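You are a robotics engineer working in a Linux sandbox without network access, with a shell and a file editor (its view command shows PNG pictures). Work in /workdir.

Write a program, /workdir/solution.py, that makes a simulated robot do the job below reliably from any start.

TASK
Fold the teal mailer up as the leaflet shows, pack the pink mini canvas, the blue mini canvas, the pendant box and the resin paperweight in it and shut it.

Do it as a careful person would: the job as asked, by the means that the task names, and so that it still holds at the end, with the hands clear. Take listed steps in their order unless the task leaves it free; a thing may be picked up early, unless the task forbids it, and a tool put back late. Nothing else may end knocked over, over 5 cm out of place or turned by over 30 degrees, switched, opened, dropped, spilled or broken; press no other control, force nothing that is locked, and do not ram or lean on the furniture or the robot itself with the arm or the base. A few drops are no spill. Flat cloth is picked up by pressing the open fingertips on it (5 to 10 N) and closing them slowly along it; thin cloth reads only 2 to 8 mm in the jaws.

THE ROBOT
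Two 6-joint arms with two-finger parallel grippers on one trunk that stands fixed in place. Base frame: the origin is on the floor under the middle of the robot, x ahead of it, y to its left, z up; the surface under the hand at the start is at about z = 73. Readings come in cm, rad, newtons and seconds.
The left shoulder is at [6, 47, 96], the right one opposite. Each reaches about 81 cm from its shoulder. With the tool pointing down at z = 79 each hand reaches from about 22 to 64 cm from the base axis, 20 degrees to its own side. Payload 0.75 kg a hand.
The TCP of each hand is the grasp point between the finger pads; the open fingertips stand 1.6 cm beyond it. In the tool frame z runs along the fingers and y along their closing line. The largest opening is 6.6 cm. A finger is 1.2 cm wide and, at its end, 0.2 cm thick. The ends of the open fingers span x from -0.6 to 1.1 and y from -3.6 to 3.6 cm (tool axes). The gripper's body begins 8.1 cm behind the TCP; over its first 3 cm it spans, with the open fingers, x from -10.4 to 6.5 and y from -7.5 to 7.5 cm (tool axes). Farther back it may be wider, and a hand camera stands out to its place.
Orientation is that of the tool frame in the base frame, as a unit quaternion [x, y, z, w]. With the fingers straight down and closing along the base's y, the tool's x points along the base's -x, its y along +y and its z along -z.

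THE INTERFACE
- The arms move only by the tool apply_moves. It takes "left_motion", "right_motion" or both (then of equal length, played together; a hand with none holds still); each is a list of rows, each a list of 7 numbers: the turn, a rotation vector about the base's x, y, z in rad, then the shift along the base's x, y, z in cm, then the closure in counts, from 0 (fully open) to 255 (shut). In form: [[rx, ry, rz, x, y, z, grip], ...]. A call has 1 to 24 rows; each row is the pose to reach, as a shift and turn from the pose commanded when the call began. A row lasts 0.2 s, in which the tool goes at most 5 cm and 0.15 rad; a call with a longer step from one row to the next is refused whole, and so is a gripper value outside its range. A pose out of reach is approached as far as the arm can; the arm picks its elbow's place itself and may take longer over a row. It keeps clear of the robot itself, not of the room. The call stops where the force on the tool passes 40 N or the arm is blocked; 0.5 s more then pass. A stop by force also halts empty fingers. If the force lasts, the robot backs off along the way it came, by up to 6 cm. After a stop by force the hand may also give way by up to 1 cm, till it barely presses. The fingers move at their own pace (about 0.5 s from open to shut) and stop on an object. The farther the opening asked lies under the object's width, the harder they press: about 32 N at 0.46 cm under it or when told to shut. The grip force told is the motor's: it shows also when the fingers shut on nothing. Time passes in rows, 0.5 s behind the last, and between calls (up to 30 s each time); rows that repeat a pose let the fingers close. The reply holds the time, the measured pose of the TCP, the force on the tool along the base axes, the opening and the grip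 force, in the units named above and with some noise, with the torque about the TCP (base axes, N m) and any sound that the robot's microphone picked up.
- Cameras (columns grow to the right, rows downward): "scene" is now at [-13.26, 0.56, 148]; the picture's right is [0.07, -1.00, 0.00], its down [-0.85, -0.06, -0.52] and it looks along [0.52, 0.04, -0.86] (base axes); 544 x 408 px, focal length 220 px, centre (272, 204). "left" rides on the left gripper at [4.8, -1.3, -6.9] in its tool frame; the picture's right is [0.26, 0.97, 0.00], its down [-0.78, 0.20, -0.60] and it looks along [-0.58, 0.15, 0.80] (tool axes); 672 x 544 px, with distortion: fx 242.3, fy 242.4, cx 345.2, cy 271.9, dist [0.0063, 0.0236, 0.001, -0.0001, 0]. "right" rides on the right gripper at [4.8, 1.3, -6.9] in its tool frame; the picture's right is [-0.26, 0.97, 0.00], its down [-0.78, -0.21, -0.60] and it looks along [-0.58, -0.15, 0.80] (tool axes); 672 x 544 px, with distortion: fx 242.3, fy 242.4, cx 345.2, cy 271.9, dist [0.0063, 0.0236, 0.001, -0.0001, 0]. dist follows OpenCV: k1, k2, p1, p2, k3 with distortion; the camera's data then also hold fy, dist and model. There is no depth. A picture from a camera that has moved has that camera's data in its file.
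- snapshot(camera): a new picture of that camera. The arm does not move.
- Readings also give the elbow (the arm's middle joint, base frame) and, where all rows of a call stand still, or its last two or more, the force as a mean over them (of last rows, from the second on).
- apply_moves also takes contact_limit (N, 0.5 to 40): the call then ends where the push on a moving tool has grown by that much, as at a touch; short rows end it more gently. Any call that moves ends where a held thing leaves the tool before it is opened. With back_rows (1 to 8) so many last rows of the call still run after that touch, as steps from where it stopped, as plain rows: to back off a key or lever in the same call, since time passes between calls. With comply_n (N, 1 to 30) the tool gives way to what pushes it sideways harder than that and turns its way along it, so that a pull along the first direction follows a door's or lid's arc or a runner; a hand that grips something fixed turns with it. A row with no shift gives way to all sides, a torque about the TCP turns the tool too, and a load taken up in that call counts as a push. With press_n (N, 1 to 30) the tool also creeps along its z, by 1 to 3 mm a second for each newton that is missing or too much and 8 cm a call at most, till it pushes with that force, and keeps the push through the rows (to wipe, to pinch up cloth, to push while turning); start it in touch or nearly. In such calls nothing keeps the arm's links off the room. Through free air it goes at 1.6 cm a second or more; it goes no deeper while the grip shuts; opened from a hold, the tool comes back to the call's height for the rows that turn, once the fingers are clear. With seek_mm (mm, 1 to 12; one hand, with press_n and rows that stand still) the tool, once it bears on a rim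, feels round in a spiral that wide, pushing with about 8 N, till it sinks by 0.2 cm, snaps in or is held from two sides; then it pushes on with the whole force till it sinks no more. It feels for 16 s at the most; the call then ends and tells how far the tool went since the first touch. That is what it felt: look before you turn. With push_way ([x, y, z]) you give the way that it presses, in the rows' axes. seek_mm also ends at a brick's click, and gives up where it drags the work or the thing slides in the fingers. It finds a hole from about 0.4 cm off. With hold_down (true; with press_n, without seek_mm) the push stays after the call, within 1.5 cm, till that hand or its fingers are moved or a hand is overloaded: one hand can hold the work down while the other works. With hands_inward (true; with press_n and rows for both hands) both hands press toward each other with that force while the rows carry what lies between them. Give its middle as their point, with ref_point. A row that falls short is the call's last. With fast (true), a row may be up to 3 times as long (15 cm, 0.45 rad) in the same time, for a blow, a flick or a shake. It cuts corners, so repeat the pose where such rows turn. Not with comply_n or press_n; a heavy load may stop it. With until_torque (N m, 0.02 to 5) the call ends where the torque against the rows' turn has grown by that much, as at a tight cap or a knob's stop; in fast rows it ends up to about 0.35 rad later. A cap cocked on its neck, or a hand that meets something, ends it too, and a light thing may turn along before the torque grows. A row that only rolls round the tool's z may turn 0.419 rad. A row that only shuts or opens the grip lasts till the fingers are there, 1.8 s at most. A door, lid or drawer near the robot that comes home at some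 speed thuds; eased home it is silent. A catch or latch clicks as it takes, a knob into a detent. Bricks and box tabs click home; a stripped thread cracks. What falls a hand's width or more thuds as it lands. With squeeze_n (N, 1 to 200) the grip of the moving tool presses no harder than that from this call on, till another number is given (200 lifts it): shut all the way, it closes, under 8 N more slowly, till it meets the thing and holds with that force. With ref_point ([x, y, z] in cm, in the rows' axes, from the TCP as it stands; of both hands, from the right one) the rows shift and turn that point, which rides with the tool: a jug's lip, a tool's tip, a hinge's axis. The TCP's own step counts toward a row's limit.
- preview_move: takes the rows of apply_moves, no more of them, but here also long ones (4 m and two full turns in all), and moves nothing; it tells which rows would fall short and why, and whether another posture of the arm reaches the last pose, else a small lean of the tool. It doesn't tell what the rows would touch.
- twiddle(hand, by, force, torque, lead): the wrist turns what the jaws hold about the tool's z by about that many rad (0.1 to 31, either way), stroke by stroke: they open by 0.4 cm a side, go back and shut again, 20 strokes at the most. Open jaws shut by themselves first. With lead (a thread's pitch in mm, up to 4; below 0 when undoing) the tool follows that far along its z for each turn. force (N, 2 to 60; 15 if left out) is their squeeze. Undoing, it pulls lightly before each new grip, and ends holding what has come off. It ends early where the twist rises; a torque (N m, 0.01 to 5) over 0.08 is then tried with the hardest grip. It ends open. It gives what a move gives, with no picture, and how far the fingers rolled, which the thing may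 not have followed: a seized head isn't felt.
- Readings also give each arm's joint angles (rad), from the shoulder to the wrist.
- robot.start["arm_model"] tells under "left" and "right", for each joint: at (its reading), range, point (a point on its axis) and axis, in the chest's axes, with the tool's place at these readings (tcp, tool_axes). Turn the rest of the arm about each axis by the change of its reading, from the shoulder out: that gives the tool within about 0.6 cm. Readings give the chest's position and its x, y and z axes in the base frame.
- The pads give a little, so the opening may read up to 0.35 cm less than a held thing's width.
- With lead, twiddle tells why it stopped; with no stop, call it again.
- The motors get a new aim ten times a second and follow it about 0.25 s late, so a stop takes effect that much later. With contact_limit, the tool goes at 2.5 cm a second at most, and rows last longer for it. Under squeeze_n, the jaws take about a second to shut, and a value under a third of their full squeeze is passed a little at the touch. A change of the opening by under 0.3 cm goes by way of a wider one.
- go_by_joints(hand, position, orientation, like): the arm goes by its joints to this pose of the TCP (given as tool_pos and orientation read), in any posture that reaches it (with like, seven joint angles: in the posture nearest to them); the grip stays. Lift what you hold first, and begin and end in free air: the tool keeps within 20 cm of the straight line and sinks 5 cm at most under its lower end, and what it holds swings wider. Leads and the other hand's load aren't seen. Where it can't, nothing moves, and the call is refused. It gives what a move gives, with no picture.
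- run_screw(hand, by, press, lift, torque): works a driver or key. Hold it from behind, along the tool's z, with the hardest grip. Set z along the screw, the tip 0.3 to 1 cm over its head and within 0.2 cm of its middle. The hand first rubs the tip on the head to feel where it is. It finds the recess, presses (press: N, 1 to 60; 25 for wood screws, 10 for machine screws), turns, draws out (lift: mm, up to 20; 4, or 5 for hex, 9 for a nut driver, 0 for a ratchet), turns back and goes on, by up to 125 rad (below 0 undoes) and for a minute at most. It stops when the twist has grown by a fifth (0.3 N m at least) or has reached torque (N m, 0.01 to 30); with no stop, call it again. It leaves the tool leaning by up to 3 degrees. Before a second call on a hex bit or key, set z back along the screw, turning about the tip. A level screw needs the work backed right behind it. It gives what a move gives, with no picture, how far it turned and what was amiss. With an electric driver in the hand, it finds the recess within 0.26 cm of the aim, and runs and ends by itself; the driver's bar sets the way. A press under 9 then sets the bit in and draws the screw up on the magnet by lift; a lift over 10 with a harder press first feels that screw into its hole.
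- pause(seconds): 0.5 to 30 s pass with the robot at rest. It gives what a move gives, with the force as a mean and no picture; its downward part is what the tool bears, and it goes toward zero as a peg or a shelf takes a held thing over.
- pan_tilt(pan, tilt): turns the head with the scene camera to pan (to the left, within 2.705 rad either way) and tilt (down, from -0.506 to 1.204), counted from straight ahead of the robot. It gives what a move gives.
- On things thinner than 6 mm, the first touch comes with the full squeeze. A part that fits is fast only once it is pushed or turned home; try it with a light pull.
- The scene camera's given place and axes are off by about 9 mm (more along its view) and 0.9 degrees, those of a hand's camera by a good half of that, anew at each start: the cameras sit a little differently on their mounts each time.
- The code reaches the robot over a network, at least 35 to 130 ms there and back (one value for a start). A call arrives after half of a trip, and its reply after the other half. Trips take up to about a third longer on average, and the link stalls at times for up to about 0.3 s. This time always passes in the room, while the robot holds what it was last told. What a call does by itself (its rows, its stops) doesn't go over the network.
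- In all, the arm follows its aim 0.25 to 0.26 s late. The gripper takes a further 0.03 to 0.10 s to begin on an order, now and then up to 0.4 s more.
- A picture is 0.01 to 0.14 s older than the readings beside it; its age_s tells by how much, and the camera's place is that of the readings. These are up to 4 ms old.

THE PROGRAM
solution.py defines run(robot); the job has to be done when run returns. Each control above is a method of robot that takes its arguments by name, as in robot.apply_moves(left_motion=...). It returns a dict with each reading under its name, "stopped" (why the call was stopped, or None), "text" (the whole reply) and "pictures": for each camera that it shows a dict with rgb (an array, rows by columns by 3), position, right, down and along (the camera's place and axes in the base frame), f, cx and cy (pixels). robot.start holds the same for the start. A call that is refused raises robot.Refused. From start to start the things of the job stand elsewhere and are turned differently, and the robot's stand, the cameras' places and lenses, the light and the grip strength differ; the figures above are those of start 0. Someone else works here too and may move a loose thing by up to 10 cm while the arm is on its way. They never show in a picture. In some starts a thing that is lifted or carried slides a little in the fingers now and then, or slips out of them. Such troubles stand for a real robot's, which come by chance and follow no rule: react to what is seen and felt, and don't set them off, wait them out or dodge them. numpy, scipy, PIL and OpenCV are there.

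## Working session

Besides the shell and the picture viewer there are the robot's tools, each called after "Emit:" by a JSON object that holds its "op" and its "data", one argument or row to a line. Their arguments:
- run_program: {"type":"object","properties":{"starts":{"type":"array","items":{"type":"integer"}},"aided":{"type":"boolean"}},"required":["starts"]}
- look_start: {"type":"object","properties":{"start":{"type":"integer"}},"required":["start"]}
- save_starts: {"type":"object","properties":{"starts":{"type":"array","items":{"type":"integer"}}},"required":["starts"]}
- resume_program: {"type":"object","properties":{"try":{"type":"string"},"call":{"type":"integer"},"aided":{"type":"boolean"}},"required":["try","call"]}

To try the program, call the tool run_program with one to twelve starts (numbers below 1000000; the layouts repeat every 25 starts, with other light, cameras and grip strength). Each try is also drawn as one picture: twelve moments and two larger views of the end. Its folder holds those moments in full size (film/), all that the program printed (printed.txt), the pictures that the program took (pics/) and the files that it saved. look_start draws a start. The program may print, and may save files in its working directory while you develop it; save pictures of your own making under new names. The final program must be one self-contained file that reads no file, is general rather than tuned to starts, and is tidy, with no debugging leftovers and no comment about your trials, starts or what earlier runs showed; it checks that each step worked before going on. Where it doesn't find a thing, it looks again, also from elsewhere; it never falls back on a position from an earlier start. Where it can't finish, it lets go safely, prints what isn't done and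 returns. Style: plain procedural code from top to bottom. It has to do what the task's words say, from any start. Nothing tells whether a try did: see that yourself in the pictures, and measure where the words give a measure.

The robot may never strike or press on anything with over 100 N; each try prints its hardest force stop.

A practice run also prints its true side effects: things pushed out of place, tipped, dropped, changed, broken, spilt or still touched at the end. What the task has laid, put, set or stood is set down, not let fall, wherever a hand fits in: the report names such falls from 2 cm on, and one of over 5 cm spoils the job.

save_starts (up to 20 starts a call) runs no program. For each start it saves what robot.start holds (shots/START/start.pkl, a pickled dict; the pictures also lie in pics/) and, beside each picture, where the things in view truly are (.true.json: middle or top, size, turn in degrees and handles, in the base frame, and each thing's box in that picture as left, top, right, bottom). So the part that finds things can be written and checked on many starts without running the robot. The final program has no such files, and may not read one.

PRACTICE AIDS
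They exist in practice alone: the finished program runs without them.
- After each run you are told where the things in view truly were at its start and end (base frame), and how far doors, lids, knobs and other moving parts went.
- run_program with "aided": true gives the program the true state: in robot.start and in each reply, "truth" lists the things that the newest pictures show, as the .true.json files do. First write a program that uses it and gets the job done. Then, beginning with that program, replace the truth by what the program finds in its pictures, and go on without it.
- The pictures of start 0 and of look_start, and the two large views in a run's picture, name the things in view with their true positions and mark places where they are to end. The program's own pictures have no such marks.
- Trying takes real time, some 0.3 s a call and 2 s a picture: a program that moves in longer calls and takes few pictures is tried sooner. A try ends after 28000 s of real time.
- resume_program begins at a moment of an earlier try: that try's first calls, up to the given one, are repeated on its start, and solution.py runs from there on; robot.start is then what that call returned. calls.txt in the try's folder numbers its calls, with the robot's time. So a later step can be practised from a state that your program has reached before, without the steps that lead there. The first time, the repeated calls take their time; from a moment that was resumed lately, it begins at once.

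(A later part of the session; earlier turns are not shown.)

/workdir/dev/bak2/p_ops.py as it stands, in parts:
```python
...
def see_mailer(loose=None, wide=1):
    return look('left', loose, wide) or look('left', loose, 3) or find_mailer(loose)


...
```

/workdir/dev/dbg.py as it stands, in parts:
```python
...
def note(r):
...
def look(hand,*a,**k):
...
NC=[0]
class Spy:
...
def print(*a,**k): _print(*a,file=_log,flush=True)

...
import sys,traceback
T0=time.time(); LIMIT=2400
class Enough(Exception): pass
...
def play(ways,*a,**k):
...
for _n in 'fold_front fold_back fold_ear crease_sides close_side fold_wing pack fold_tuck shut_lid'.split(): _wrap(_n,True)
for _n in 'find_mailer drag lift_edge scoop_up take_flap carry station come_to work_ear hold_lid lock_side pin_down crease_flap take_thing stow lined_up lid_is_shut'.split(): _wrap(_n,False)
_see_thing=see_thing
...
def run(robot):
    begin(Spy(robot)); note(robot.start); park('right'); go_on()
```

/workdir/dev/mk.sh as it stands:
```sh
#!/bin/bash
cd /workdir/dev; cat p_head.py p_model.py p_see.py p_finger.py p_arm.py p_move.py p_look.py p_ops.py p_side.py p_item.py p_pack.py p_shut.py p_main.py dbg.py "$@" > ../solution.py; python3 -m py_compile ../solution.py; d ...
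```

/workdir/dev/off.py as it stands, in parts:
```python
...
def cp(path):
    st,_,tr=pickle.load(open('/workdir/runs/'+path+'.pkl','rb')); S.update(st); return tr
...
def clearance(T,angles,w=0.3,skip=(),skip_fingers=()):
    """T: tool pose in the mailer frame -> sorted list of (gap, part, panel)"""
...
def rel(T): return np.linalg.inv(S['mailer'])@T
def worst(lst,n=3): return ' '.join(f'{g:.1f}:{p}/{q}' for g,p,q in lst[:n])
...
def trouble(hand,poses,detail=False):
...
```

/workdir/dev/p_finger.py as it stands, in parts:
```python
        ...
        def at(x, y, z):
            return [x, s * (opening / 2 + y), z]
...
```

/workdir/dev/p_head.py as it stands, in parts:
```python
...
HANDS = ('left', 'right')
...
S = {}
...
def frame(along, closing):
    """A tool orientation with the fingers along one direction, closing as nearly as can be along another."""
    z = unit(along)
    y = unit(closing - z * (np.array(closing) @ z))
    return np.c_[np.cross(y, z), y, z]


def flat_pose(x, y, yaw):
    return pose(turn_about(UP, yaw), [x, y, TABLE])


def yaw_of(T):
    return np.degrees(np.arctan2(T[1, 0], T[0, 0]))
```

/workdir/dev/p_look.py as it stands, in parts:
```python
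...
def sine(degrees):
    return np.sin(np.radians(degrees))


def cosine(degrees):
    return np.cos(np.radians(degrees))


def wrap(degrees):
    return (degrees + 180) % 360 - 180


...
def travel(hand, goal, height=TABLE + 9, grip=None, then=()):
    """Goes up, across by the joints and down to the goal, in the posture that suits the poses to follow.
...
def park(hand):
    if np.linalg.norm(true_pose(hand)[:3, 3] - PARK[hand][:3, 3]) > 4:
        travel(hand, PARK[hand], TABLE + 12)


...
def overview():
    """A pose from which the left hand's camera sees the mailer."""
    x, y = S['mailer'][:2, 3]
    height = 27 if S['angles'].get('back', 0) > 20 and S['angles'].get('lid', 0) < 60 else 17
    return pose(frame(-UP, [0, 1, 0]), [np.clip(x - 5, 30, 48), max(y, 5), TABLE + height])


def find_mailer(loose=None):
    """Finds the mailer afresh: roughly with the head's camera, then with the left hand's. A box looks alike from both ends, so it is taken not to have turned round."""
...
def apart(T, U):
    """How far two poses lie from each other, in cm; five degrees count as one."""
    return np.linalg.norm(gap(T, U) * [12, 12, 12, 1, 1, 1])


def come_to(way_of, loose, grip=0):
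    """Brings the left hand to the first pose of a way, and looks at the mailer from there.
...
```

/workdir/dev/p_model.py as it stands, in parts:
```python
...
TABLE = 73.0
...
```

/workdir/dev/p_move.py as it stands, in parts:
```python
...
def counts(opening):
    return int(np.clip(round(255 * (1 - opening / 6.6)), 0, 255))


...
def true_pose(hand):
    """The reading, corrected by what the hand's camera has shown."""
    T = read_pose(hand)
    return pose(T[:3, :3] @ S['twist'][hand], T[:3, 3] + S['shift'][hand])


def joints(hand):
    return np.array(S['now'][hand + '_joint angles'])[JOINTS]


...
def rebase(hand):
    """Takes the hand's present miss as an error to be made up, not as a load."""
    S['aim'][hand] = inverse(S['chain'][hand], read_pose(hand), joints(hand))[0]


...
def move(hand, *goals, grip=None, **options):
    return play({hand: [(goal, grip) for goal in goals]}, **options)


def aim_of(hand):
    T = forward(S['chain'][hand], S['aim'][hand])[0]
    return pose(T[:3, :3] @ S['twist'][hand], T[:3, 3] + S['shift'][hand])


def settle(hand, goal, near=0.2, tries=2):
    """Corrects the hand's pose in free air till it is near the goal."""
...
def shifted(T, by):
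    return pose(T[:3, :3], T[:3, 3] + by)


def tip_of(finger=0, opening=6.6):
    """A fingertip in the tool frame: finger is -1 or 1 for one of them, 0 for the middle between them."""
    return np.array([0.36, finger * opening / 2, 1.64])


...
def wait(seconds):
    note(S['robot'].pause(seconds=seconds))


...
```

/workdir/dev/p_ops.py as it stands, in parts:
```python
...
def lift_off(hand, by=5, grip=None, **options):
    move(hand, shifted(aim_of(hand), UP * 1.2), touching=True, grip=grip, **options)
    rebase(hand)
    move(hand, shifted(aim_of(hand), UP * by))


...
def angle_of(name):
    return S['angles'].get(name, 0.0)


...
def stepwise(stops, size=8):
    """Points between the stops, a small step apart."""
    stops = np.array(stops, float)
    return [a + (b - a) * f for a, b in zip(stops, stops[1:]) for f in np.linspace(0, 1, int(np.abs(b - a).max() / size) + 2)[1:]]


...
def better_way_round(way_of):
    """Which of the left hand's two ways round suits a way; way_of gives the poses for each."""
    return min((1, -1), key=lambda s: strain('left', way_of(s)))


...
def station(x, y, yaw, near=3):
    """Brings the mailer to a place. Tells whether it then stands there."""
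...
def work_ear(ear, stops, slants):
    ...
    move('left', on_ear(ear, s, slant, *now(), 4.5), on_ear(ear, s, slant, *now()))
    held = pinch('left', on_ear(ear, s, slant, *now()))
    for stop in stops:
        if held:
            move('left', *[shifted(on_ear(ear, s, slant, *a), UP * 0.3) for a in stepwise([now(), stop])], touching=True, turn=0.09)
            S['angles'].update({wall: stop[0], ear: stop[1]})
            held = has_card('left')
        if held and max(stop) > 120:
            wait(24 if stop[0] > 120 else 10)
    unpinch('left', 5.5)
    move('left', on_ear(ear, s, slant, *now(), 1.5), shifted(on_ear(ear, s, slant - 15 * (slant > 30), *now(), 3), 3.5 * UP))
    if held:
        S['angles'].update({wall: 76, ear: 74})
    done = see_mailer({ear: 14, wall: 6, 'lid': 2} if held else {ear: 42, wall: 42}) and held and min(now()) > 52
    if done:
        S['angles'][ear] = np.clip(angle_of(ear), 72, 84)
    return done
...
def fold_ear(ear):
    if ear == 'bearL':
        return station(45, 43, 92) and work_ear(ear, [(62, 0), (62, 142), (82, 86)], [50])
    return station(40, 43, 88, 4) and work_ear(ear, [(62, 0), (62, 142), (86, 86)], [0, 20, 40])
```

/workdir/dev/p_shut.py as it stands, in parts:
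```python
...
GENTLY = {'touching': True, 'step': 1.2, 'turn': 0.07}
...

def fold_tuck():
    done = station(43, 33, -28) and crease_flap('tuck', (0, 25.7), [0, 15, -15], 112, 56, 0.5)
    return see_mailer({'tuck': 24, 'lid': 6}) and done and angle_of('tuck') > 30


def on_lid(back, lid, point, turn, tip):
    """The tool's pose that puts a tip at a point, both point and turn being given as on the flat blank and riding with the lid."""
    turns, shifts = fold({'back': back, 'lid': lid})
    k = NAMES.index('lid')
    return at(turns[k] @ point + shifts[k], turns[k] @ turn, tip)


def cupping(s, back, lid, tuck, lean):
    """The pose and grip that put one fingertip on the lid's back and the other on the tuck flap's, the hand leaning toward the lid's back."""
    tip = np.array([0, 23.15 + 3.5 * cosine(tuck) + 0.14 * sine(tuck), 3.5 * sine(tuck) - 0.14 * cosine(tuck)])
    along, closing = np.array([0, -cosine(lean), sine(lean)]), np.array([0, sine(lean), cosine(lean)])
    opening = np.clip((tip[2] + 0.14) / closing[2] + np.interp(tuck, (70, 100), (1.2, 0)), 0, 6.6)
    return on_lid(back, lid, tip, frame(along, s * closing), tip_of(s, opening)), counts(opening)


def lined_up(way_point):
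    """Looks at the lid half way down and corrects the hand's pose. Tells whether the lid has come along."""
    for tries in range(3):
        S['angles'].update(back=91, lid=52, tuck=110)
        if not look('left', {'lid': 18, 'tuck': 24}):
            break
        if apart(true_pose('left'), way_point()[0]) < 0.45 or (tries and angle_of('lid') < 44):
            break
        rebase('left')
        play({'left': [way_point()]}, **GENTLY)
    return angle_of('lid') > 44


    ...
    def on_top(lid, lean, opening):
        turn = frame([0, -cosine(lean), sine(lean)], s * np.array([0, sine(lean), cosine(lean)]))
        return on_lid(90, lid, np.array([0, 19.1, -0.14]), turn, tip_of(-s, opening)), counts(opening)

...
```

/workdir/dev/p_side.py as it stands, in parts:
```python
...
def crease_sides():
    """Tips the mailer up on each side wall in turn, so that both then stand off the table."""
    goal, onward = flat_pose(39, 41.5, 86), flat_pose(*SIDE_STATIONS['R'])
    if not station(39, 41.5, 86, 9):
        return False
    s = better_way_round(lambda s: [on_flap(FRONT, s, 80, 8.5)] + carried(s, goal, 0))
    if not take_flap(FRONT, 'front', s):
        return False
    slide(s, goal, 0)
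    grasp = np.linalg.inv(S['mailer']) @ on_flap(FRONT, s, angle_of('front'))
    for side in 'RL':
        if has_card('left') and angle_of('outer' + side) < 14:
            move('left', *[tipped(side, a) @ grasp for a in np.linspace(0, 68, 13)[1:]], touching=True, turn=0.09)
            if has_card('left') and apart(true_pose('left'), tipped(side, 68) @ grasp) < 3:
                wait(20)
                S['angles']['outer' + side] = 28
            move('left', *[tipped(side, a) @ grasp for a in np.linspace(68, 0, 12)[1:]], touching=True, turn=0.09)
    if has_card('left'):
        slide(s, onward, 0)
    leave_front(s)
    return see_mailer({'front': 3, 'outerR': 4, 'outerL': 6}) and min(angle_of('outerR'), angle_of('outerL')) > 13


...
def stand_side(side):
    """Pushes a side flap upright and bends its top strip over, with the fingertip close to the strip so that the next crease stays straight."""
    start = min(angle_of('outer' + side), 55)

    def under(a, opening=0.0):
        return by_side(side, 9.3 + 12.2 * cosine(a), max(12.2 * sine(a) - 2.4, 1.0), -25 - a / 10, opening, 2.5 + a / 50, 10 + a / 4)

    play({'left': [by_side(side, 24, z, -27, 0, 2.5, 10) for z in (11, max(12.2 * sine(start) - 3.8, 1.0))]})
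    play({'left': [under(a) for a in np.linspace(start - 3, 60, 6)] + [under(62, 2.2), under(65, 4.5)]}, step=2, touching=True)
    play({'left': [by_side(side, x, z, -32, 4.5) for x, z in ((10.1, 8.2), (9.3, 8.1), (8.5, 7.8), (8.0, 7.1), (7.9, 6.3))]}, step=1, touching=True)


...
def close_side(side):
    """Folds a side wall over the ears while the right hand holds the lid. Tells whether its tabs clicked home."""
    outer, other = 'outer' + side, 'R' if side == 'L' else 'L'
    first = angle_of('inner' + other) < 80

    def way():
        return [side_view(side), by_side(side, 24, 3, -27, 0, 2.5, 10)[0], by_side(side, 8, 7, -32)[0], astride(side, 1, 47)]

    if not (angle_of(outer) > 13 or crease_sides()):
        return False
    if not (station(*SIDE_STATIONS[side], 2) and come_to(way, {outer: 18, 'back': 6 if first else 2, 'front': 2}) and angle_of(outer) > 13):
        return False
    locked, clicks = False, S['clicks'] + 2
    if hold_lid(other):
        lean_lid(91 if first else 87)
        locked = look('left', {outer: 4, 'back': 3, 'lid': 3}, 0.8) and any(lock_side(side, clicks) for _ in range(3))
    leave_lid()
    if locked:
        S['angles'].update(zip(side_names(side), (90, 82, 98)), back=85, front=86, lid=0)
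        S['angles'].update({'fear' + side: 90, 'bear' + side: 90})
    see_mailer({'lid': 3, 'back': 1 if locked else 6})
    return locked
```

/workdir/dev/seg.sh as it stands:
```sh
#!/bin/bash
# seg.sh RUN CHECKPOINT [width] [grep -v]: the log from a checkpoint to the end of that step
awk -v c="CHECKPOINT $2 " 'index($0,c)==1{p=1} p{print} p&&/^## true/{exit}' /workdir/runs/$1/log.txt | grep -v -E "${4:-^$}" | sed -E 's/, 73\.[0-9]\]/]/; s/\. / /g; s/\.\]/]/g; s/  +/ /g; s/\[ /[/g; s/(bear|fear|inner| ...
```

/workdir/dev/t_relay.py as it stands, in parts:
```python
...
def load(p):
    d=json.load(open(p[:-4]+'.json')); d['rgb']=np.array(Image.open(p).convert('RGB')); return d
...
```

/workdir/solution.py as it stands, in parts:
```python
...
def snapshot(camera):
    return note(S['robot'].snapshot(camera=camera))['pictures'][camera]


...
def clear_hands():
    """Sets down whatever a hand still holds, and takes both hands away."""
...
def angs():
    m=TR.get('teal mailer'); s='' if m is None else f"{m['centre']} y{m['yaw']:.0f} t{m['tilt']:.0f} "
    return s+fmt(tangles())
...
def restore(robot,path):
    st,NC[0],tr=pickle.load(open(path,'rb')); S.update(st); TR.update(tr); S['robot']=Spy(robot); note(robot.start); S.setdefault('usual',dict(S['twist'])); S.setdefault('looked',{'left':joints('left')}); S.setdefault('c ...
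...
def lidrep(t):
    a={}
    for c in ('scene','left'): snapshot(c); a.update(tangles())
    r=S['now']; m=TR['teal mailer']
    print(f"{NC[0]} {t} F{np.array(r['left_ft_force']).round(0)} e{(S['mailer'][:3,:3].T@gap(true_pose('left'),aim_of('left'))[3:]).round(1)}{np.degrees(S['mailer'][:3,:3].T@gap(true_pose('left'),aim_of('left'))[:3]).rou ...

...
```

```bash
cd /workdir/dev; mkdir -p old87; cp p_*.py dbg.py old87/; python3 - <<'E'
import re
s=open('p_shut.py').read()
a=s.index("    park('right')\n    travel('left', overview(), TABLE + 17)\n    S['angles'][name] = 84")
b=s.index("def fold_tuck")
s=s[:a]+'''    park('right')
    travel('left', overview(), TABLE + 17)
    S['angles'][name] = 85 if done else 48
    return see_mailer({name: 3 if done else 48, 'lid': 4}) and done and abs(wrap(yaw_of(S['mailer']) - yaw)) < 20


'''+s[b:]
a=s.index("def lined_up")
s=s[:a]+'''def on_top(s, lid, lean, opening):
    """The pose and grip that keep one fingertip on the lid's back while the other swings clear of the tuck flap."""
    turn = frame([0, -cosine(lean), sine(lean)], s * np.array([0, sine(lean), cosine(lean)]))
    return on_lid(90, lid, np.array([0, 19.6, -0.14]), turn, tip_of(-s, opening)), counts(opening)


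def follows(way):
    """Takes the left hand along a way of poses and grips, and goes on where the card has merely shifted between its fingers."""
    for _ in range(4):
        if play({'left': way}, **GENTLY):
            return apart(true_pose('left'), aim_of('left')) < 2
        if 'left the tool' not in str(S['now']['stopped']):
            break
        way = way[np.argmin([apart(T, true_pose('left')) for T, _ in way]):]
    return False


def lid_is_shut(s):
    S['angles'].update(back=90, lid=20, tuck=60)
    travel('left', at([0, -14, 16], frame([0, 1, -0.9], [s, 0, 0]), tip_of()), TABLE + 22)
    S['angles'].update(lid=90, tuck=90)
    if look('left', {'lid': 78}) and angle_of('lid') > 84:
        return True
    S['angles'].update(lid=min(angle_of('lid'), 55), tuck=50)
    see_mailer({'lid': 42, 'tuck': 24})
    return angle_of('lid') > 84


def shut_lid():
    """Pinches lid and tuck flap together to a wedge, leads the flap in behind the front wall, then presses the lid home."""
    def stops():
        back, lid, tuck = angle_of('back'), angle_of('lid'), angle_of('tuck')
        return [(back, lid, tuck - 10, 25), (back, lid, 80, 30), (back, lid + 6, 108, 33), (back, lid + 8, 128, 28),
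                (90, max(lid + 12, 24), 128, 28), (90, 72, 128, 28)]

    def way(s):
        return [cupping(s, *stop)[0] for stop in stops()]

    def poised(back):
        T = way(s)[0]
        return shifted(T, -back * T[:3, 2])

    if not station(43, 34, -26, 4):
        return False
    s = better_way_round(way)
    if not come_to(lambda: [poised(5)] + way(s), {'tuck': 6, 'lid': 4}):
        return False
    move('left', poised(1.5), grip=cupping(s, *stops()[0])[1])
    look('left', {'tuck': 4, 'lid': 3}, 0.8)
    settle('left', poised(0.3), 0.15)
    release = [(72, 28, 3.4), (73, 45, 3.4), (75, 58, 4), (78, 70, 5.2), (81, 80, 6.6), (96, 88, 6.6)]
    if follows([cupping(s, *stop) for stop in stops()[:1] + stepwise(stops(), 5)]):
        follows([on_top(s, *stop) for stop in stepwise(release, 4)])
        wait(15)
    lift_off('left', 8, grip=0)
    return lid_is_shut(s)


def close_mailer():
    return shut_lid()
'''
open('p_shut.py','w').write(s)
s=open('p_ops.py').read()
s=s.replace("wait(24 if stop[0] > 120 else 10)","wait(24 if stop[0] > 120 or wall == 'front' else 10)")
s=s.replace("[(62, 0), (62, 142), (86, 86)], [0, 20, 40]","[(62, 0), (62, 150), (86, 86)], [0, 20, 40]")
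open('p_ops.py','w').write(s)
s=open('p_side.py').read()
s=s.replace("angle_of('outer' + side) < 14","angle_of('outer' + side) < 8").replace("angle_of('outerL')) > 13","angle_of('outerL')) > 7").replace("angle_of(outer) > 13","angle_of(outer) > 7")
s=s.replace("max(12.2 * sine(a) - 2.4, 1.0)","max(12.2 * sine(a) - 2.4, 4.6 * sine(a) + 0.3)").replace("max(12.2 * sine(start) - 3.8, 1.0)","max(12.2 * sine(start) - 3.8, 0.9)")
open('p_side.py','w').write(s)
s=open('dbg.py').read()
s=s.replace(" lined_up lid_is_shut"," lid_is_shut").replace("LIMIT=2400","LIMIT=2900")
open('dbg.py','w').write(s)
E
cat > t_wedge.py <<'E'
exec(open('/workdir/dev/off.py').read())
for run in ('087_start40','087_start47','087_start41','087_start43'):
    cp(run+'/cp_shut_lid0')
    back,lid,tuck=[angle_of(n) for n in ('back','lid','tuck')]
    st=[(back, lid, tuck - 10, 25), (back, lid, 80, 30), (back, lid + 6, 108, 33), (back, lid + 8, 128, 28),(90, max(lid + 12, 24), 128, 28), (90, 72, 128, 28)]
    release = [(72, 28, 3.4), (73, 45, 3.4), (75, 58, 4), (78, 70, 5.2), (81, 80, 6.6), (96, 88, 6.6)]
    for s in (1,-1):
        W=[cupping(s,*c)[0] for c in st]+[on_top(s,*c)[0] for c in release]
        bad,q=trouble('left',W,True); print(run,s,round(bad,2),q.min(0).round(),q.max(0).round())
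s=-1
for c in st:
    T,g=cupping(s,*c); w=6.6*(1-g/255); print(np.round(c),round(w,2),rel(T)[:3,3],worst(clearance(rel(T),{**S['angles'],'back':c[0],'lid':c[1],'tuck':c[2],'front':87},w,skip_fingers=('lid','tuck')),4))
for c in stepwise(release,8):
    T,g=on_top(s,*c); print(c,rel(T)[:3,3],worst(clearance(rel(T),{**S['angles'],'back':90,'lid':min(c[0],91),'tuck':100,'front':87},c[2],skip_fingers=('lid','tuck')),4))
E
python3 t_wedge.py
```

```text
087_start40 1 9.48 [  -5.   17.   85. -175.  -90.  -41.] [  45.   30.  110. -151.  -48.   36.]
087_start40 -1 0.09 [ -5.  16.  87. -50.  44. -40.] [ 45.  32. 111.  29.  84.  47.]
087_start47 1 10.77 [  -4.   15.   88. -175.  -84.  -40.] [  47.   29.  113. -151.  -43.   40.]
087_start47 -1 0.09 [ -3.  19.  82. -46.  48. -38.] [ 43.  32. 108.  27.  90.  44.]
087_start41 1 9.84 [  -5.   17.   85. -175.  -89.  -37.] [  45.   30.  109. -152.  -47.   39.]
087_start41 -1 0.09 [ -4.  17.  85. -49.  45. -36.] [ 44.  32. 110.  28.  86.  49.]
087_start43 1 11.76 [  -6.   15.   84. -175.  -87.  -47.] [  46.   28.  114. -153.  -42.   34.]
087_start43 -1 0.09 [ -6.  19.  76. -47.  47. -46.] [ 41.  33. 110.  27.  95.  37.]
[83.  2. 41. 25.] 3.78 [ 0.36  7.96 20.71] 7.1:rail/tuck 7.7:rail/lid 7.8:cube/lid 7.9:box/lid
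[83.  2. 80. 30.] 4.92 [ 0.36  7.07 18.29] 7.4:cube/tuck 7.5:cube/lid 7.7:rail/lid 7.9:box/lid
[ 83.   8. 108.  33.] 4.19 [ 0.36  5.57 16.62] 5.9:cube/lid 5.9:cube/tuck 6.9:cube/wingL 7.0:rail/lid
[ 83.  10. 128.  28.] 3.39 [ 0.36  5.38 15.91] 5.4:cube/lid 5.4:cube/tuck 6.4:cube/wingL 6.5:rail/lid
[ 90  24 128  28] 3.39 [ 0.36  1.28 14.89] 2.7:rail/front 4.1:box/fearR 4.4:f-/front 5.2:cube/fearL
[ 90  72 128  28] 3.39 [ 0.36 -3.85  8.5 ] 0.9:f-/front 2.3:cube/front 2.3:f+/front 2.3:rail/front
[72.33 33.67  3.4 ] [ 0.36 -3.94  8.69] 1.1:f-/front 2.3:box/front 2.3:cube/front 2.3:f+/front
[72.67 39.33  3.4 ] [ 0.36 -3.92  8.86] 1.3:f-/front 2.3:box/front 2.3:cube/front 2.3:f+/front
[73.  45.   3.4] [ 0.36 -3.88  9.03] 1.5:f-/front 2.3:box/front 2.3:cube/front 2.3:rail/front
[74.  51.5  3.7] [ 0.36 -3.99  9.06] 1.3:f-/front 2.3:box/front 2.3:cube/front 2.3:rail/front
[75. 58.  4.] [ 0.36 -4.09  9.1 ] 1.1:f-/front 2.3:box/front 2.3:cube/front 2.3:rail/front
[76.5 64.   4.6] [ 0.36 -4.35  9.02] 1.1:f-/front 2.3:box/front 2.3:cube/front 2.3:rail/front
[78.  70.   5.2] [ 0.36 -4.6   8.98] 1.4:f-/front 2.3:box/front 2.3:cube/front 2.3:rail/front
[79.5 75.   5.9] [ 0.36 -4.91  8.92] 1.9:f-/front 2.3:box/front 2.3:cube/front 2.3:rail/front
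[81.  80.   6.6] [ 0.36 -5.21  8.9 ] 2.3:box/front 2.3:cube/front 2.3:rail/front 2.3:wrist/front
[88.5 84.   6.6] [ 0.36 -5.41  7.66] 2.3:box/front 2.3:cube/front 2.3:f-/front 2.3:rail/front
[96.  88.   6.6] [ 0.36 -5.47  6.42] 2.2:f-/front 2.3:box/front 2.3:cube/front 2.3:rail/front
```

```bash
cd /workdir/dev
cat > x88.py <<'E'
_follows=follows
def follows(way):
    for i in range(0,len(way),7):
        ok=_follows(way[i:i+7]); print('   gripF',S['now']['left_grip_force'])
        if not ok: return False
    return True
def run(robot):
    restore(robot,'/workdir/runs/082_start14/cp_poised.pkl')
    print(shut_lid()); lidrep('end'); wait(20); lidrep('later'); clear_hands(); snapshot('scene'); print('### FINAL',angs())
E
./mk.sh x88.py; python3 -c "import ast;ast.parse(open('/workdir/solution.py').read())"
```

```text
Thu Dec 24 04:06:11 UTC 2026
```

Emit:
{"op": "resume_program", "data": {
  "try": "082_start14",
  "call": 637,
  "aided": true
}}

```text
start 14: the program crashed; ended at 1008 s after 0 calls; force stops 2, the hardest at 48 N; side effects: none; picture: runs/088_start14/film.png
truly, at the start (base frame, cm): teal mailer middle [38.6, 31.0, 73.1], turned -27.0 degrees; pink mini canvas middle [28.1, -7.0, 74.9], turned -15.0 degrees; teal mailer inside top [38.8, 31.3, 73.3], turned -27.0 degrees; blue mini canvas middle [36.0, -9.1, 74.9], turned -22.0 degrees; pendant box middle [31.6, 3.4, 75.0], turned -25.0 degrees; resin paperweight middle [39.5, 1.3, 75.0], turned -19.0 degrees; order board middle [33.8, -2.6, 73.5], turned -19.0 degrees; teal mailer left outer wall middle [27.3, 36.8, 73.1], turned to -0.0 degrees (shut 90.0, open 0.0); teal mailer back wall middle [42.6, 38.8, 73.1], turned to -0.0 degrees (shut 90.0, open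 0.0); teal mailer front wall middle [34.6, 23.2, 73.1], turned to 0.0 degrees (shut 90.0, open 0.0); teal mailer left wall top middle [24.4, 38.3, 73.1], turned to -0.0 degrees (shut 90.0, open 0.0); teal mailer left back ear middle [31.8, 44.2, 73.1], turned to 0.0 degrees (shut 90.0, open 0.0); teal mailer left front ear middle [23.9, 28.8, 73.1], turned to -0.0 degrees (shut 90.0, open 0.0); teal mailer left inner wall middle [21.6, 39.7, 73.1], turned to 0.0 degrees (shut 90.0, open 0.0); teal mailer right outer wall middle [50.0, 25.2, 73.1], turned to -0.0 degrees (shut 90.0, open 0.0); teal mailer lid middle [46.6, 46.5, 73.1], turned to -0.0 degrees (shut 90.0, open 0.0)
truly, at the end (base frame, cm): teal mailer middle [55.7, 33.0, 73.1], turned -139.0 degrees; pink mini canvas middle [60.0, 33.7, 74.1], turned 42.0 degrees; teal mailer inside top [56.0, 32.7, 73.3], turned -139.0 degrees; blue mini canvas middle [54.0, 30.3, 74.1], turned -137.0 degrees; pendant box middle [60.7, 32.6, 75.8], turned -48.0 degrees; resin paperweight middle [55.7, 28.3, 75.8], turned -8.0 degrees; teal mailer tuck flap middle [61.9, 26.0, 92.3], turned to -30.9 degrees (shut 90.0, open 0.0); teal mailer front wall middle [51.7, 37.5, 76.0], turned to 86.6 degrees (shut 90.0, open 0.0); teal mailer left wall top middle [62.9, 39.3, 79.0], turned to 81.7 degrees (shut 90.0, open 0.0); teal mailer lid middle [60.4, 27.7, 84.6], turned to -1.6 degrees (shut 90.0, open 0.0); teal mailer left lid wing middle [68.5, 34.9, 84.8], turned to 1.1 degrees (shut 90.0, open 0.0); teal mailer right wall top middle [48.6, 26.7, 79.0], turned to 82.9 degrees (shut 90.0, open 0.0); teal mailer left inner wall middle [62.6, 39.0, 76.2], turned to 97.5 degrees (shut 90.0, open 0.0); teal mailer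 left outer wall middle [63.1, 39.5, 76.1], turned to 89.5 degrees (shut 90.0, open 0.0); teal mailer right lid wing middle [52.4, 20.4, 84.8], turned to -1.2 degrees (shut 90.0, open 0.0); teal mailer right inner wall middle [48.9, 26.9, 76.2], turned to 96.3 degrees (shut 90.0, open 0.0)
truly, parts that move: teal mailer left outer wall turns from 90 (shut) to 0 (open) degrees: -0 at the start, -0 to 90.5 on the way, 89.5 at the end; teal mailer back wall turns from 90 (shut) to 0 (open) degrees: -0 at the start, -0.1 to 133.9 on the way, 84.9 at the end; teal mailer front wall turns from 90 (shut) to 0 (open) degrees: 0 at the start, 0 to 141.5 on the way, 86.6 at the end; teal mailer left wall top turns from 90 (shut) to 0 (open) degrees: -0 at the start, -0 to 95.4 on the way, 81.7 at the end; teal mailer left back ear turns from 90 (shut) to 0 (open) degrees: 0 at the start, -2.5 to 128.7 on the way, 89.5 at the end; teal mailer left front ear turns from 90 (shut) to 0 (open) degrees: -0 at the start, -10.9 to 132.7 on the way, 89.5 at the end; teal mailer left inner wall turns from 90 (shut) to 0 (open) degrees: 0 at the start, 0 to 108.7 on the way, 97.5 at the end; teal mailer right outer wall turns from 90 (shut) to 0 (open) degrees: -0 at the start, -2.3 to 93.8 on the way, 89.5 at the end
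Traceback (most recent call last):
  File "solution.py", line 1992, in run
    restore(robot,'/workdir/runs/082_start14/cp_poised.pkl')
    ~~~~~~~^^^^^^^^^^^^^^^^^^^^^^^^^^^^^^^^^^^^^^^^^^^^^^^^^
  File "solution.py", line 1914, in restore
    st,NC[0],tr=pickle.load(open(path,'rb')); S.update(st); TR.update(tr); S['robot']=Spy(robot); note(robot.start); S.setdefault('usual',dict(S['twist'])); S.setdefault('looked',{'left':joints('left')}); S.setdefault('clicks',0)
                                                                                                  ~~~~^^^^^^^^^^^^^
  File "solution.py", line 1870, in note
    return _note(r)
  File "solution.py", line 485, in note
    S['clicks'] += sum(line.count('click') for line in reply['text'].split('\n') if line.startswith('heard'))
    ~^^^^^^^^^^
KeyError: 'clicks'
```

```bash
cd /workdir/dev; sed -i "s/st,NC\[0\],tr=pickle.load(open(path,'rb')); S.update(st);/st,NC[0],tr=pickle.load(open(path,'rb')); S['clicks']=0; S.update(st);/" dbg.py
cat > x88.py <<'E'
_follows=follows
def follows(way):
    for i in range(0,len(way),7):
        ok=_follows(way[i:i+7]); print('   gripF',S['now']['left_grip_force'])
        if not ok: return False
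    return True
def run(robot):
    import copy
    st,NC[0],tr=pickle.load(open('/workdir/runs/082_start14/cp_poised.pkl','rb'))
    S['clicks']=0; S.update(st); S['robot']=Spy(robot); note(robot.start); S['usual']=dict(S['twist']); S['looked']={'left':joints('left')+1}
    for h in HANDS: rebase(h); S['lead'][h]=np.zeros(6); S['shift'][h]=np.zeros(3)
    S['mailer']=flat_pose(55.7,33,-139); S['angles'].update(wingL=0,wingR=0,tuck=-30,lid=0,back=85)
    park('right'); park('left'); print(find_mailer({'tuck':6}))
    for f,a in ((fold_wing,['L']),(fold_wing,['R']),(fold_tuck,[]),(shut_lid,[])):
        if not (f(*a) or (f is not shut_lid and f(*a))): break
    lidrep('end'); wait(20); lidrep('later'); clear_hands(); snapshot('scene'); print('### FINAL',angs())
E
./mk.sh x88.py; python3 - <<'E'
import pickle
st,n,tr=pickle.load(open('/workdir/runs/082_start14/cp_poised.pkl','rb')); print(st.keys(), st['angles'], st['grip'])
E
```

```text
dict_keys(['grip', 'twist', 'shift', 'angles', 'mount', 'chain', 'aim', 'lead', 'band', 'truth', 'mailer', 'usual', 'held', 'unsure']) {'tuck': np.float64(51.57176242356269), 'lid': np.float64(-0.3734750876036953), 'fearL': 90, 'front': 87, 'bearL': 90, 'back': np.float64(84.64560123457692), 'bearR': 90, 'outerL': 90, 'fearR': 90, 'wingL': np.float64(88.04476964982882), 'topL': 82, 'outerR': 90, 'topR': 84, 'innerR': 96, 'innerL': 98, 'wingR': np.float64(86.87216588827052)} {'left': 0, 'right': 255}
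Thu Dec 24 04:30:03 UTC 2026
```

```bash
cd /workdir/dev; python3 - <<'E'
import pickle
a,n,tr=pickle.load(open('/workdir/runs/082_start14/cp_poised.pkl','rb')); b,_,_=pickle.load(open('/workdir/runs/087_start40/cp_shut_lid0.pkl','rb'))
print(set(b)-set(a)); print(a['band'],b['band']); print(a['mount']['left'].shape,a['chain']['left'].keys(),b['chain']['left'].keys(),type(a['usual']))
E
```

```text
{'clicks', 'looked'}
{'left': array([0.00261799, 0.02007129, 0.00698132, 0.00349066, 0.00610865,
       0.00261799]), 'right': array([0.00261799, 0.02007129, 0.00698132, 0.00349066, 0.00610865,
       0.00261799])} {'left': array([0.00261799, 0.02007129, 0.00698132, 0.00349066, 0.00610865,
       0.00261799]), 'right': array([0.00261799, 0.02007129, 0.00698132, 0.00349066, 0.00610865,
       0.00261799])}
(4, 4) dict_keys(['at', 'points', 'axes', 'range', 'tool']) dict_keys(['at', 'points', 'axes', 'range', 'tool']) <class 'dict'>
```

Emit:
{"op": "resume_program", "data": {
  "try": "082_start14",
  "call": 637,
  "aided": true
}}

```text
start 14: the program ran to its end; ended at 1196 s after 89 calls; force stops 0; side effects: none; picture: runs/089_start14/film.png
truly, at the start (base frame, cm): teal mailer middle [38.6, 31.0, 73.1], turned -27.0 degrees; pink mini canvas middle [28.1, -7.0, 74.9], turned -15.0 degrees; teal mailer inside top [38.8, 31.3, 73.3], turned -27.0 degrees; blue mini canvas middle [36.0, -9.1, 74.9], turned -22.0 degrees; pendant box middle [31.6, 3.4, 75.0], turned -25.0 degrees; resin paperweight middle [39.5, 1.3, 75.0], turned -19.0 degrees; order board middle [33.8, -2.6, 73.5], turned -19.0 degrees; teal mailer left outer wall middle [27.3, 36.8, 73.1], turned to -0.0 degrees (shut 90.0, open 0.0); teal mailer back wall middle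 [42.6, 38.8, 73.1], turned to -0.0 degrees (shut 90.0, open 0.0); teal mailer front wall middle [34.6, 23.2, 73.1], turned to 0.0 degrees (shut 90.0, open 0.0); teal mailer left wall top middle [24.4, 38.3, 73.1], turned to -0.0 degrees (shut 90.0, open 0.0); teal mailer left back ear middle [31.8, 44.2, 73.1], turned to 0.0 degrees (shut 90.0, open 0.0); teal mailer left front ear middle [23.9, 28.8, 73.1], turned to -0.0 degrees (shut 90.0, open 0.0); teal mailer left inner wall middle [21.6, 39.7, 73.1], turned to 0.0 degrees (shut 90.0, open 0.0); teal mailer right outer wall middle [50.0, 25.2, 73.1], turned to -0.0 degrees (shut 90.0, open 0.0); teal mailer lid middle [46.6, 46.5, 73.1], turned to -0.0 degrees (shut 90.0, open 0.0)
truly, at the end (base frame, cm): teal mailer middle [39.2, 28.2, 73.1], turned 97.0 degrees; pink mini canvas middle [37.6, 24.2, 74.1], turned -83.0 degrees; teal mailer inside top [38.8, 28.2, 73.3], turned 97.0 degrees; blue mini canvas middle [38.1, 31.2, 74.1], turned 99.0 degrees; pendant box middle [36.4, 24.4, 75.8], turned -173.0 degrees; resin paperweight middle [35.7, 30.9, 75.8], turned -133.0 degrees; teal mailer right lid wing middle [30.9, 38.1, 84.8], turned to -1.1 degrees (shut 90.0, open 0.0); teal mailer right wall top middle [38.0, 37.7, 79.0], turned to 83.4 degrees (shut 90.0, open 0.0); purple poured coaster middle [46.5, -50.5, 73.4], turned -86.0 degrees; teal mailer tuck flap middle [30.4, 27.1, 92.4], turned to -30.7 degrees (shut 90.0, open 0.0); teal mailer right outer wall middle [38.0, 38.0, 76.1], turned to 89.5 degrees (shut 90.0, open 0.0); teal mailer right inner wall middle [38.1, 37.3, 76.2], turned to 95.8 degrees (shut 90.0, open 0.0); teal mailer lid middle [32.3, 27.3, 84.6], turned to 1.4 degrees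 (shut 90.0, open 0.0); teal mailer back wall middle [33.1, 27.4, 76.1], turned to 83.9 degrees (shut 90.0, open 0.0)
truly, parts that move: teal mailer left outer wall turns from 90 (shut) to 0 (open) degrees: -0 at the start, -0 to 89.5 on the way, 89.5 at the end; teal mailer back wall turns from 90 (shut) to 0 (open) degrees: -0 at the start, -0 to 84.9 on the way, 83.9 at the end; teal mailer front wall turns from 90 (shut) to 0 (open) degrees: 0 at the start, 0 to 86.6 on the way, 86.5 at the end; teal mailer left wall top turns from 90 (shut) to 0 (open) degrees: -0 at the start, -0 to 81.8 on the way, 81.8 at the end; teal mailer left back ear turns from 90 (shut) to 0 (open) degrees: 0 at the start, 0 to 89.5 on the way, 89.5 at the end; teal mailer left front ear turns from 90 (shut) to 0 (open) degrees: -0 at the start, -0 to 89.5 on the way, 89.5 at the end; teal mailer left inner wall turns from 90 (shut) to 0 (open) degrees: 0 at the start, 0 to 97.5 on the way, 97.5 at the end; teal mailer right outer wall turns from 90 (shut) to 0 (open) degrees: -0 at the start, -0 to 90.5 on the way, 89.5 at the end
```

```bash
cd /workdir; f=$(ls -d runs/089*); grep -E "^## [0-9]|^###|STOP" $f/log.txt | cut -c1-200; dev/seg.sh ${f#runs/} shut_lid0 220; tail -8 $f/log.txt | cut -c1-220
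```

```text
## 680 fold_wing_L -> True t1107 wall118 M[42.45 24.91] -82 back=85 bearL=90 bearR=90 fearL=90 fearR=90 front=87 innerL=98 innerR=96 outerL=90 outerR=90 topL=82 topR=84 tuck=-32 wingL=85
## 705 fold_wing_R -> False t1150 wall163 M[38.96 27.61] 96 back=84 bearL=90 bearR=90 fearL=90 fearR=90 front=87 innerL=98 innerR=96 lid=2 outerL=90 outerR=90 topL=82 topR=84 tuck=-32 wingL=85
## 718 fold_wing_R -> False t1170 wall185 M[39.43 28.27] 97 back=83 bearL=90 bearR=90 fearL=90 fearR=90 front=87 innerL=98 innerR=96 lid=3 outerL=90 outerR=90 topL=82 topR=84 tuck=-32 wingL=85
### FINAL [39.2, 28.2, 73.1] y97 t0 back=84 fearR=90 innerR=96 outerR=90 topR=83 tuck=-31
718 look11 l ok 156/177 err [0.23 0.07] -0.0 wingR=0(-1) lid=3(1) tw[0.8 1.2 0.1] sh[-0.  -0.  -0.1] 0.4s
## 718 fold_wing_R -> False t1170 wall185 M[39.43 28.27] 97 back=83 bearL=90 bearR=90 fearL=90 fearR=90 front=87 innerL=98 innerR=96 lid=3 outerL=90 outerR=90 topL=82 topR=84 tuck=-32 wingL=85
## true back=84 bearL=90 fearL=90 fearR=90 front=86 innerL=98 innerR=96 outerL=90 outerR=90 topL=82 topR=83 tuck=-31 wingL=86
720 end F[-1.  1.  5.] e[ 0.  0. -0.][-0. -0.  0.] w4.55 | [39.2, 28.2, 73.1] y97 t0 back=83.9 lid=1.4 tuck=-30.7 wingL=86.5 wingR=-1.1
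723 later F[-2.  0.  0.] e[-0.   0.1 -0.3][ 0. -0. -0.] w4.55 | [39.2, 28.2, 73.1] y97 t0 back=83.9 lid=1.4 tuck=-30.7 wingL=86.5 wingR=-1.1
  724 t1193 unpinch<clear_hands l [-0.2  5.7 24.6] e0.3 F[-1. -0.  1.] w6.53 | [39.2, 28.2, 73.1] y97 t0 back=84 bearL=90 innerL=98 innerR=96 topL=82 topR=83 tuck=-31 wingL=86
  725 t1196 travel<park l [34.3  4.6 30.3] e1.0 F[10.  4.  2.] w6.53 | [39.2, 28.2, 73.1] y97 t0 back=84 fearR=90 innerR=96 outerR=90 topR=83 tuck=-31
### FINAL [39.2, 28.2, 73.1] y97 t0 back=84 fearR=90 innerR=96 outerR=90 topR=83 tuck=-31
```

```bash
cd /workdir; dev/seg.sh 089_start14 fold_wing_R0 200 | tail -24; dev/seg.sh 089_start14 fold_wing_R1 200; grep CHECKPOINT runs/089_start14/log.txt; tail -3 runs/089_start14/calls.txt
```

```text
 688 t1123 slide<carry l [0.2 2.7 2.8] e0.7 F[14 -8 -5] w0.20 | [38.7, 27.0] y96 t6 back84 bearL90 fearL90 fearR90 front86 innerL98 innerR96 outerL90 topL82 topR84
 689 t1124 bend<leave_flap l [-2.5 -6.2 2.9] e0.7 F[14 -6 -4] w0.20 | [38.8, 27.0] y97 t4 back84 bearL90 fearL90 fearR90 front86 innerL98 innerR96 outerL90 topL82 topR84
 690 t1125 unpinch<leave_flap l [-2.5 -6.1 2.8] e0.6 F[14 -6 -6] w4.55 | [38.9, 27.0] y97 t0 back84 bearL90 fearL90 fearR90 front86 innerL98 innerR96 outerL90 topL82 topR84
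 691 t1126 leave_flap<leave_front l [-2.4 -6 8.7] e0.6 F[0 -1 -7] w4.55 | [38.9, 27.0] y97 t0 bearL90 fearL90 fearR90 front86 innerL98 outerL90 topL82 topR84 wingL86
692 look7 l ok 70/110 err [-0.94 -0.01] -0.9 tw[-3.1 1.2 0 ] sh[0 -0 -0] 1.3s
< 692 carry -> None t1126 wall142 M[37.96 26.99] 96 
< 692 station -> True t1126 wall142 M[37.96 26.99] 96 
> 692 hold_lid_L
 693 t1132 travel<hold_lid r [-17.5 7.3 14.9] e1.5 F[-5 -11 5] w6.60 | [38.9, 27.0] y97 t0 bearL90 fearL90 fearR90 front86 innerL98 outerL90 topL82 topR84 wingL86
 694 t1132 settle<hold_lid r [-16.9 7 16.2] e0.3 F[1 2 -7] w6.60 | [38.9, 27.0] y97 t0 bearL90 fearL90 fearR90 front86 innerL98 outerL90 topL82 topR84 wingL86
 695 t1133 settle<hold_lid r [-17.1 6.9 16.6] e0.3 F[6 14 -8] w6.60 | [38.9, 27.0] y97 t0 bearL90 fearL90 fearR90 front86 innerL98 outerL90 topL82 topR84 wingL86
696 look8 r ok 177/237 err [-0.95 -0 ] -0.8 lid-0(-1) back84 tw[-9.1 1.1 -0.1] sh[0.9 -1.1 0.2] 0.2s
 697 t1135 hold_lid<fold_wing r [-9.4 7.3 12.4] e0.6 F[-7 -13 6] w6.60 | [38.9, 27.0] y97 t0 bearL90 fearL90 front86 innerL98 outerL90 topL82 topR84 tuck-31 wingL91
 698 t1136 settle<pinch r [-8.8 7.3 12.5] e0.2 F[-8 -16 6] w6.60 | [38.8, 27.2] y97 t0 bearL90 fearL90 front86 innerL98 outerL90 topL82 topR84 tuck-31 wingL96
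 699 t1136 settle<pinch r [-8.9 7.4 12.4] e0.3 F[9 18 -8] w6.60 | [38.8, 27.3] y96 t0 bearL90 fearL90 front86 innerL98 outerL90 topL82 topR83 tuck-31 wingL94
 700 t1138 pinch<hold_lid r [-8.9 7.3 12.6] e0.1 F[7 9 -8] w0.00 | [38.6, 27.3] y95 t0 bearL90 fearL90 front86 innerL98 outerL90 topL82 topR83 tuck-31 wingL89
< 700 hold_lid_L -> False t1138 wall153 M[37.95 27 ] 96 
 701 t1139 unpinch<leave_lid r [-8.9 7.3 12.6] e0.1 F[0 0 -8] w6.57 | [38.9, 27.6] y97 t0 bearL90 fearL90 front86 innerL98 lid2 outerL90 topL82 topR83 tuck-31 wingL90
 702 t1141 leave_lid<fold_wing r [-21.4 8.1 24.2] e1.0 F[8 12 -5] w6.57 | [38.9, 27.6] y97 t0 bearL90 fearL90 fearR90 front86 innerL98 outerL90 topL82 topR83 wingL86
 703 t1146 travel<park r [-70.7 16.1 29.9] e1.6 F[10 3 3] w6.57 | [38.9, 27.6] y97 t0 bearL90 fearL90 fearR90 front86 innerL98 outerL90 topL82 topR83 wingL86
 704 t1150 travel<fold_wing l [0.4 4.9 26.2] e1.1 F[12 -7 1] w4.55 | [38.9, 27.6] y97 t0 back84 bearL90 innerL98 innerR96 topL82 topR83 tuck-31 wingL86
705 look9 l ok 152/173 err [0.06 0.01] -0.6 wingR0(-1) lid2(1) tw[1.7 1.8 0 ] sh[-0 -0 0] 0.4s
## 705 fold_wing_R -> False t1150 wall163 M[38.96 27.61] 96 back84 bearL90 bearR90 fearL90 fearR90 front87 innerL98 innerR96 lid2 outerL90 outerR90 topL82 topR84 tuck-32 wingL85
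## true back84 bearL90 fearL90 fearR90 front86 innerL98 innerR96 outerL90 outerR90 topL82 topR83 tuck-31 wingL86
CHECKPOINT fold_wing_R1 705 t 1149.9
> 705 station 39 27 97 2
< 705 station -> True t1150 wall163 M[38.96 27.61] 96 
> 705 hold_lid_L
 706 t1155 travel<hold_lid r [-17.3 7.4 14.8] e1.6 F[-7 -12 4] w6.57 | [38.9, 27.6] y97 t0 back84 bearL90 innerL98 outerL90 topL82 tuck-31 wingL86
 707 t1156 settle<hold_lid r [-17 7.3 15.9] e0.5 F[0 2 -7] w6.57 | [38.9, 27.6] y97 t0 back84 bearL90 innerL98 outerL90 topL82 tuck-31 wingL86
 708 t1157 settle<hold_lid r [-17.2 7.2 16.4] e0.2 F[10 13 -8] w6.57 | [38.9, 27.6] y97 t0 back84 bearL90 innerL98 outerL90 topL82 tuck-31 wingL86
709 look10 r ok 176/224 err [0.05 0.02] -0.6 lid2(1) back83(84) tw[-5.8 1.9 -0.8] sh[1.8 -0.9 0.6] 0.2s
 710 t1158 hold_lid<fold_wing r [-9 6.9 12.7] e0.2 F[-7 -15 5] w6.57 | [38.9, 27.6] y97 t0 back84 bearL90 front86 innerL98 outerL90 topL82 tuck-31 wingL95
 711 t1159 settle<pinch r [-8.9 7.1 12.4] e0.3 F[5 5 2] w6.57 | [39.0, 27.6] y97 t0 back84 bearL90 front86 innerL98 outerL90 topL82 tuck-31 wingL95
 712 t1160 settle<pinch r [-8.9 7.2 12.6] e0.2 F[-1 -0 -5] w6.57 | [38.9, 27.7] y96 t0 back84 bearL90 front86 innerL98 outerL90 topL82 tuck-31 wingL95
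 713 t1161 pinch<hold_lid r [-8.9 7.1 12.5] e0.2 F[11 17 -8] w0.00 | [38.9, 27.9] y96 t0 back84 bearL90 front86 innerL98 outerL90 topL82 tuck-31 wingL88
< 713 hold_lid_L -> False t1161 wall174 M[38.95 27.62] 96 
 714 t1162 unpinch<leave_lid r [-8.8 7.2 12.6] e0.2 F[8 13 -8] w6.60 | [39.2, 28.2] y97 t0 back84 bearL90 front86 innerL98 lid2 outerL90 topL82 tuck-31 wingL88
 715 t1164 leave_lid<fold_wing r [-21.2 7.5 24.2] e1.0 F[9 12 -5] w6.60 | [39.2, 28.2] y97 t0 back84 bearL90 outerL90 topL82 topR83 tuck-31 wingL86
 716 t1169 travel<park r [-71.3 17.5 30 ] e1.7 F[11 4 3] w6.60 | [39.2, 28.2] y97 t0 back84 bearL90 innerL98 innerR96 topL82 topR83 tuck-31 wingL86
 717 t1170 travel<fold_wing l [0.3 5.1 25 ] e0.5 F[-1 1 5] w4.55 | [39.2, 28.2] y97 t0 back84 bearL90 innerL98 innerR96 topL82 topR83 tuck-31 wingL86
718 look11 l ok 156/177 err [0.23 0.07] -0.0 wingR0(-1) lid3(1) tw[0.8 1.2 0.1] sh[-0 -0 -0.1] 0.4s
## 718 fold_wing_R -> False t1170 wall185 M[39.43 28.27] 97 back83 bearL90 bearR90 fearL90 fearR90 front87 innerL98 innerR96 lid3 outerL90 outerR90 topL82 topR84 tuck-32 wingL85
## true back84 bearL90 fearL90 fearR90 front86 innerL98 innerR96 outerL90 outerR90 topL82 topR83 tuck-31 wingL86
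CHECKPOINT fold_wing_L0 642 t 1017.1
CHECKPOINT fold_wing_R0 680 t 1107.0
CHECKPOINT fold_wing_R1 705 t 1149.9
724 1192.9 s apply_moves
725 1196.1 s apply_moves
726 1196.2 s snapshot
```

```bash
cd /workdir/dev; sed -i "s/((fold_wing,\['L'\]),(fold_wing,\['R'\]),/((fold_wing,['R']),(fold_wing,['L']),/" x88.py; sed -i "s/if not (f(\*a) or (f is not shut_lid and f(\*a))): break/if not (f(*a) or (f is not shut_lid and (f(*a) or f(*a)))): break/" x88.py; ./mk.sh x88.py; grep -n "fold_wing,\[" ../solution.py
```

```text
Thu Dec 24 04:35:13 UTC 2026
1998:    for f,a in ((fold_wing,['R']),(fold_wing,['L']),(fold_tuck,[]),(shut_lid,[])):
```

Emit:
{"op": "resume_program", "data": {
  "try": "082_start14",
  "call": 637,
  "aided": true
}}

```text
start 14: the program ran to its end; ended at 1322 s after 135 calls; force stops 0; side effects: none; picture: runs/090_start14/film.png
truly, at the start (base frame, cm): teal mailer middle [38.6, 31.0, 73.1], turned -27.0 degrees; pink mini canvas middle [28.1, -7.0, 74.9], turned -15.0 degrees; teal mailer inside top [38.8, 31.3, 73.3], turned -27.0 degrees; blue mini canvas middle [36.0, -9.1, 74.9], turned -22.0 degrees; pendant box middle [31.6, 3.4, 75.0], turned -25.0 degrees; resin paperweight middle [39.5, 1.3, 75.0], turned -19.0 degrees; order board middle [33.8, -2.6, 73.5], turned -19.0 degrees; teal mailer left outer wall middle [27.3, 36.8, 73.1], turned to -0.0 degrees (shut 90.0, open 0.0); teal mailer back wall middle [42.6, 38.8, 73.1], turned to -0.0 degrees (shut 90.0, open 0.0); teal mailer front wall middle [34.6, 23.2, 73.1], turned to 0.0 degrees (shut 90.0, open 0.0); teal mailer left wall top middle [24.4, 38.3, 73.1], turned to -0.0 degrees (shut 90.0, open 0.0); teal mailer left back ear middle [31.8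, 44.2, 73.1], turned to 0.0 degrees (shut 90.0, open 0.0); teal mailer left front ear middle [23.9, 28.8, 73.1], turned to -0.0 degrees (shut 90.0, open 0.0); teal mailer left inner wall middle [21.6, 39.7, 73.1], turned to 0.0 degrees (shut 90.0, open 0.0); teal mailer right outer wall middle [50.0, 25.2, 73.1], turned to -0.0 degrees (shut 90.0, open 0.0); teal mailer lid middle [46.6, 46.5, 73.1], turned to -0.0 degrees (shut 90.0, open 0.0)
truly, at the end (base frame, cm): teal mailer middle [41.5, 33.4, 73.1], turned -25.0 degrees; teal mailer left wall top middle [32.9, 37.4, 79.0], turned to 81.9 degrees (shut 90.0, open 0.0); teal mailer left outer wall middle [32.6, 37.6, 76.1], turned to 89.6 degrees (shut 90.0, open 0.0); purple poured coaster middle [46.5, -50.5, 73.4], turned -86.0 degrees; teal mailer left inner wall middle [33.2, 37.3, 76.2], turned to 97.3 degrees (shut 90.0, open 0.0); teal mailer back wall middle [44.0, 38.7, 76.1], turned to 91.3 degrees (shut 90.0, open 0.0); teal mailer left front ear middle [31.5, 34.3, 76.0], turned to 89.5 degrees (shut 90.0, open 0.0); teal mailer lid middle [41.5, 33.4, 78.7], turned to 91.0 degrees (shut 90.0, open 0.0); teal mailer tuck flap middle [39.2, 28.3, 75.9], turned to 88.6 degrees (shut 90.0, open 0.0); teal mailer front wall middle [39.0, 28.0, 76.0], turned to 88.0 degrees (shut 90.0, open 0.0)
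truly, parts that move: teal mailer left outer wall turns from 90 (shut) to 0 (open) degrees: -0 at the start, -0 to 89.6 on the way, 89.6 at the end; teal mailer back wall turns from 90 (shut) to 0 (open) degrees: -0 at the start, -0 to 91.3 on the way, 91.3 at the end; teal mailer front wall turns from 90 (shut) to 0 (open) degrees: 0 at the start, 0 to 88.7 on the way, 88 at the end; teal mailer left wall top turns from 90 (shut) to 0 (open) degrees: -0 at the start, -0 to 81.9 on the way, 81.9 at the end; teal mailer left back ear turns from 90 (shut) to 0 (open) degrees: 0 at the start, 0 to 89.5 on the way, 89.5 at the end; teal mailer left front ear turns from 90 (shut) to 0 (open) degrees: -0 at the start, -0 to 89.5 on the way, 89.5 at the end; teal mailer left inner wall turns from 90 (shut) to 0 (open) degrees: 0 at the start, 0 to 97.5 on the way, 97.3 at the end; teal mailer right outer wall turns from 90 (shut) to 0 (open) degrees: -0 at the start, -0 to 90.5 on the way, 89.6 at the end
```

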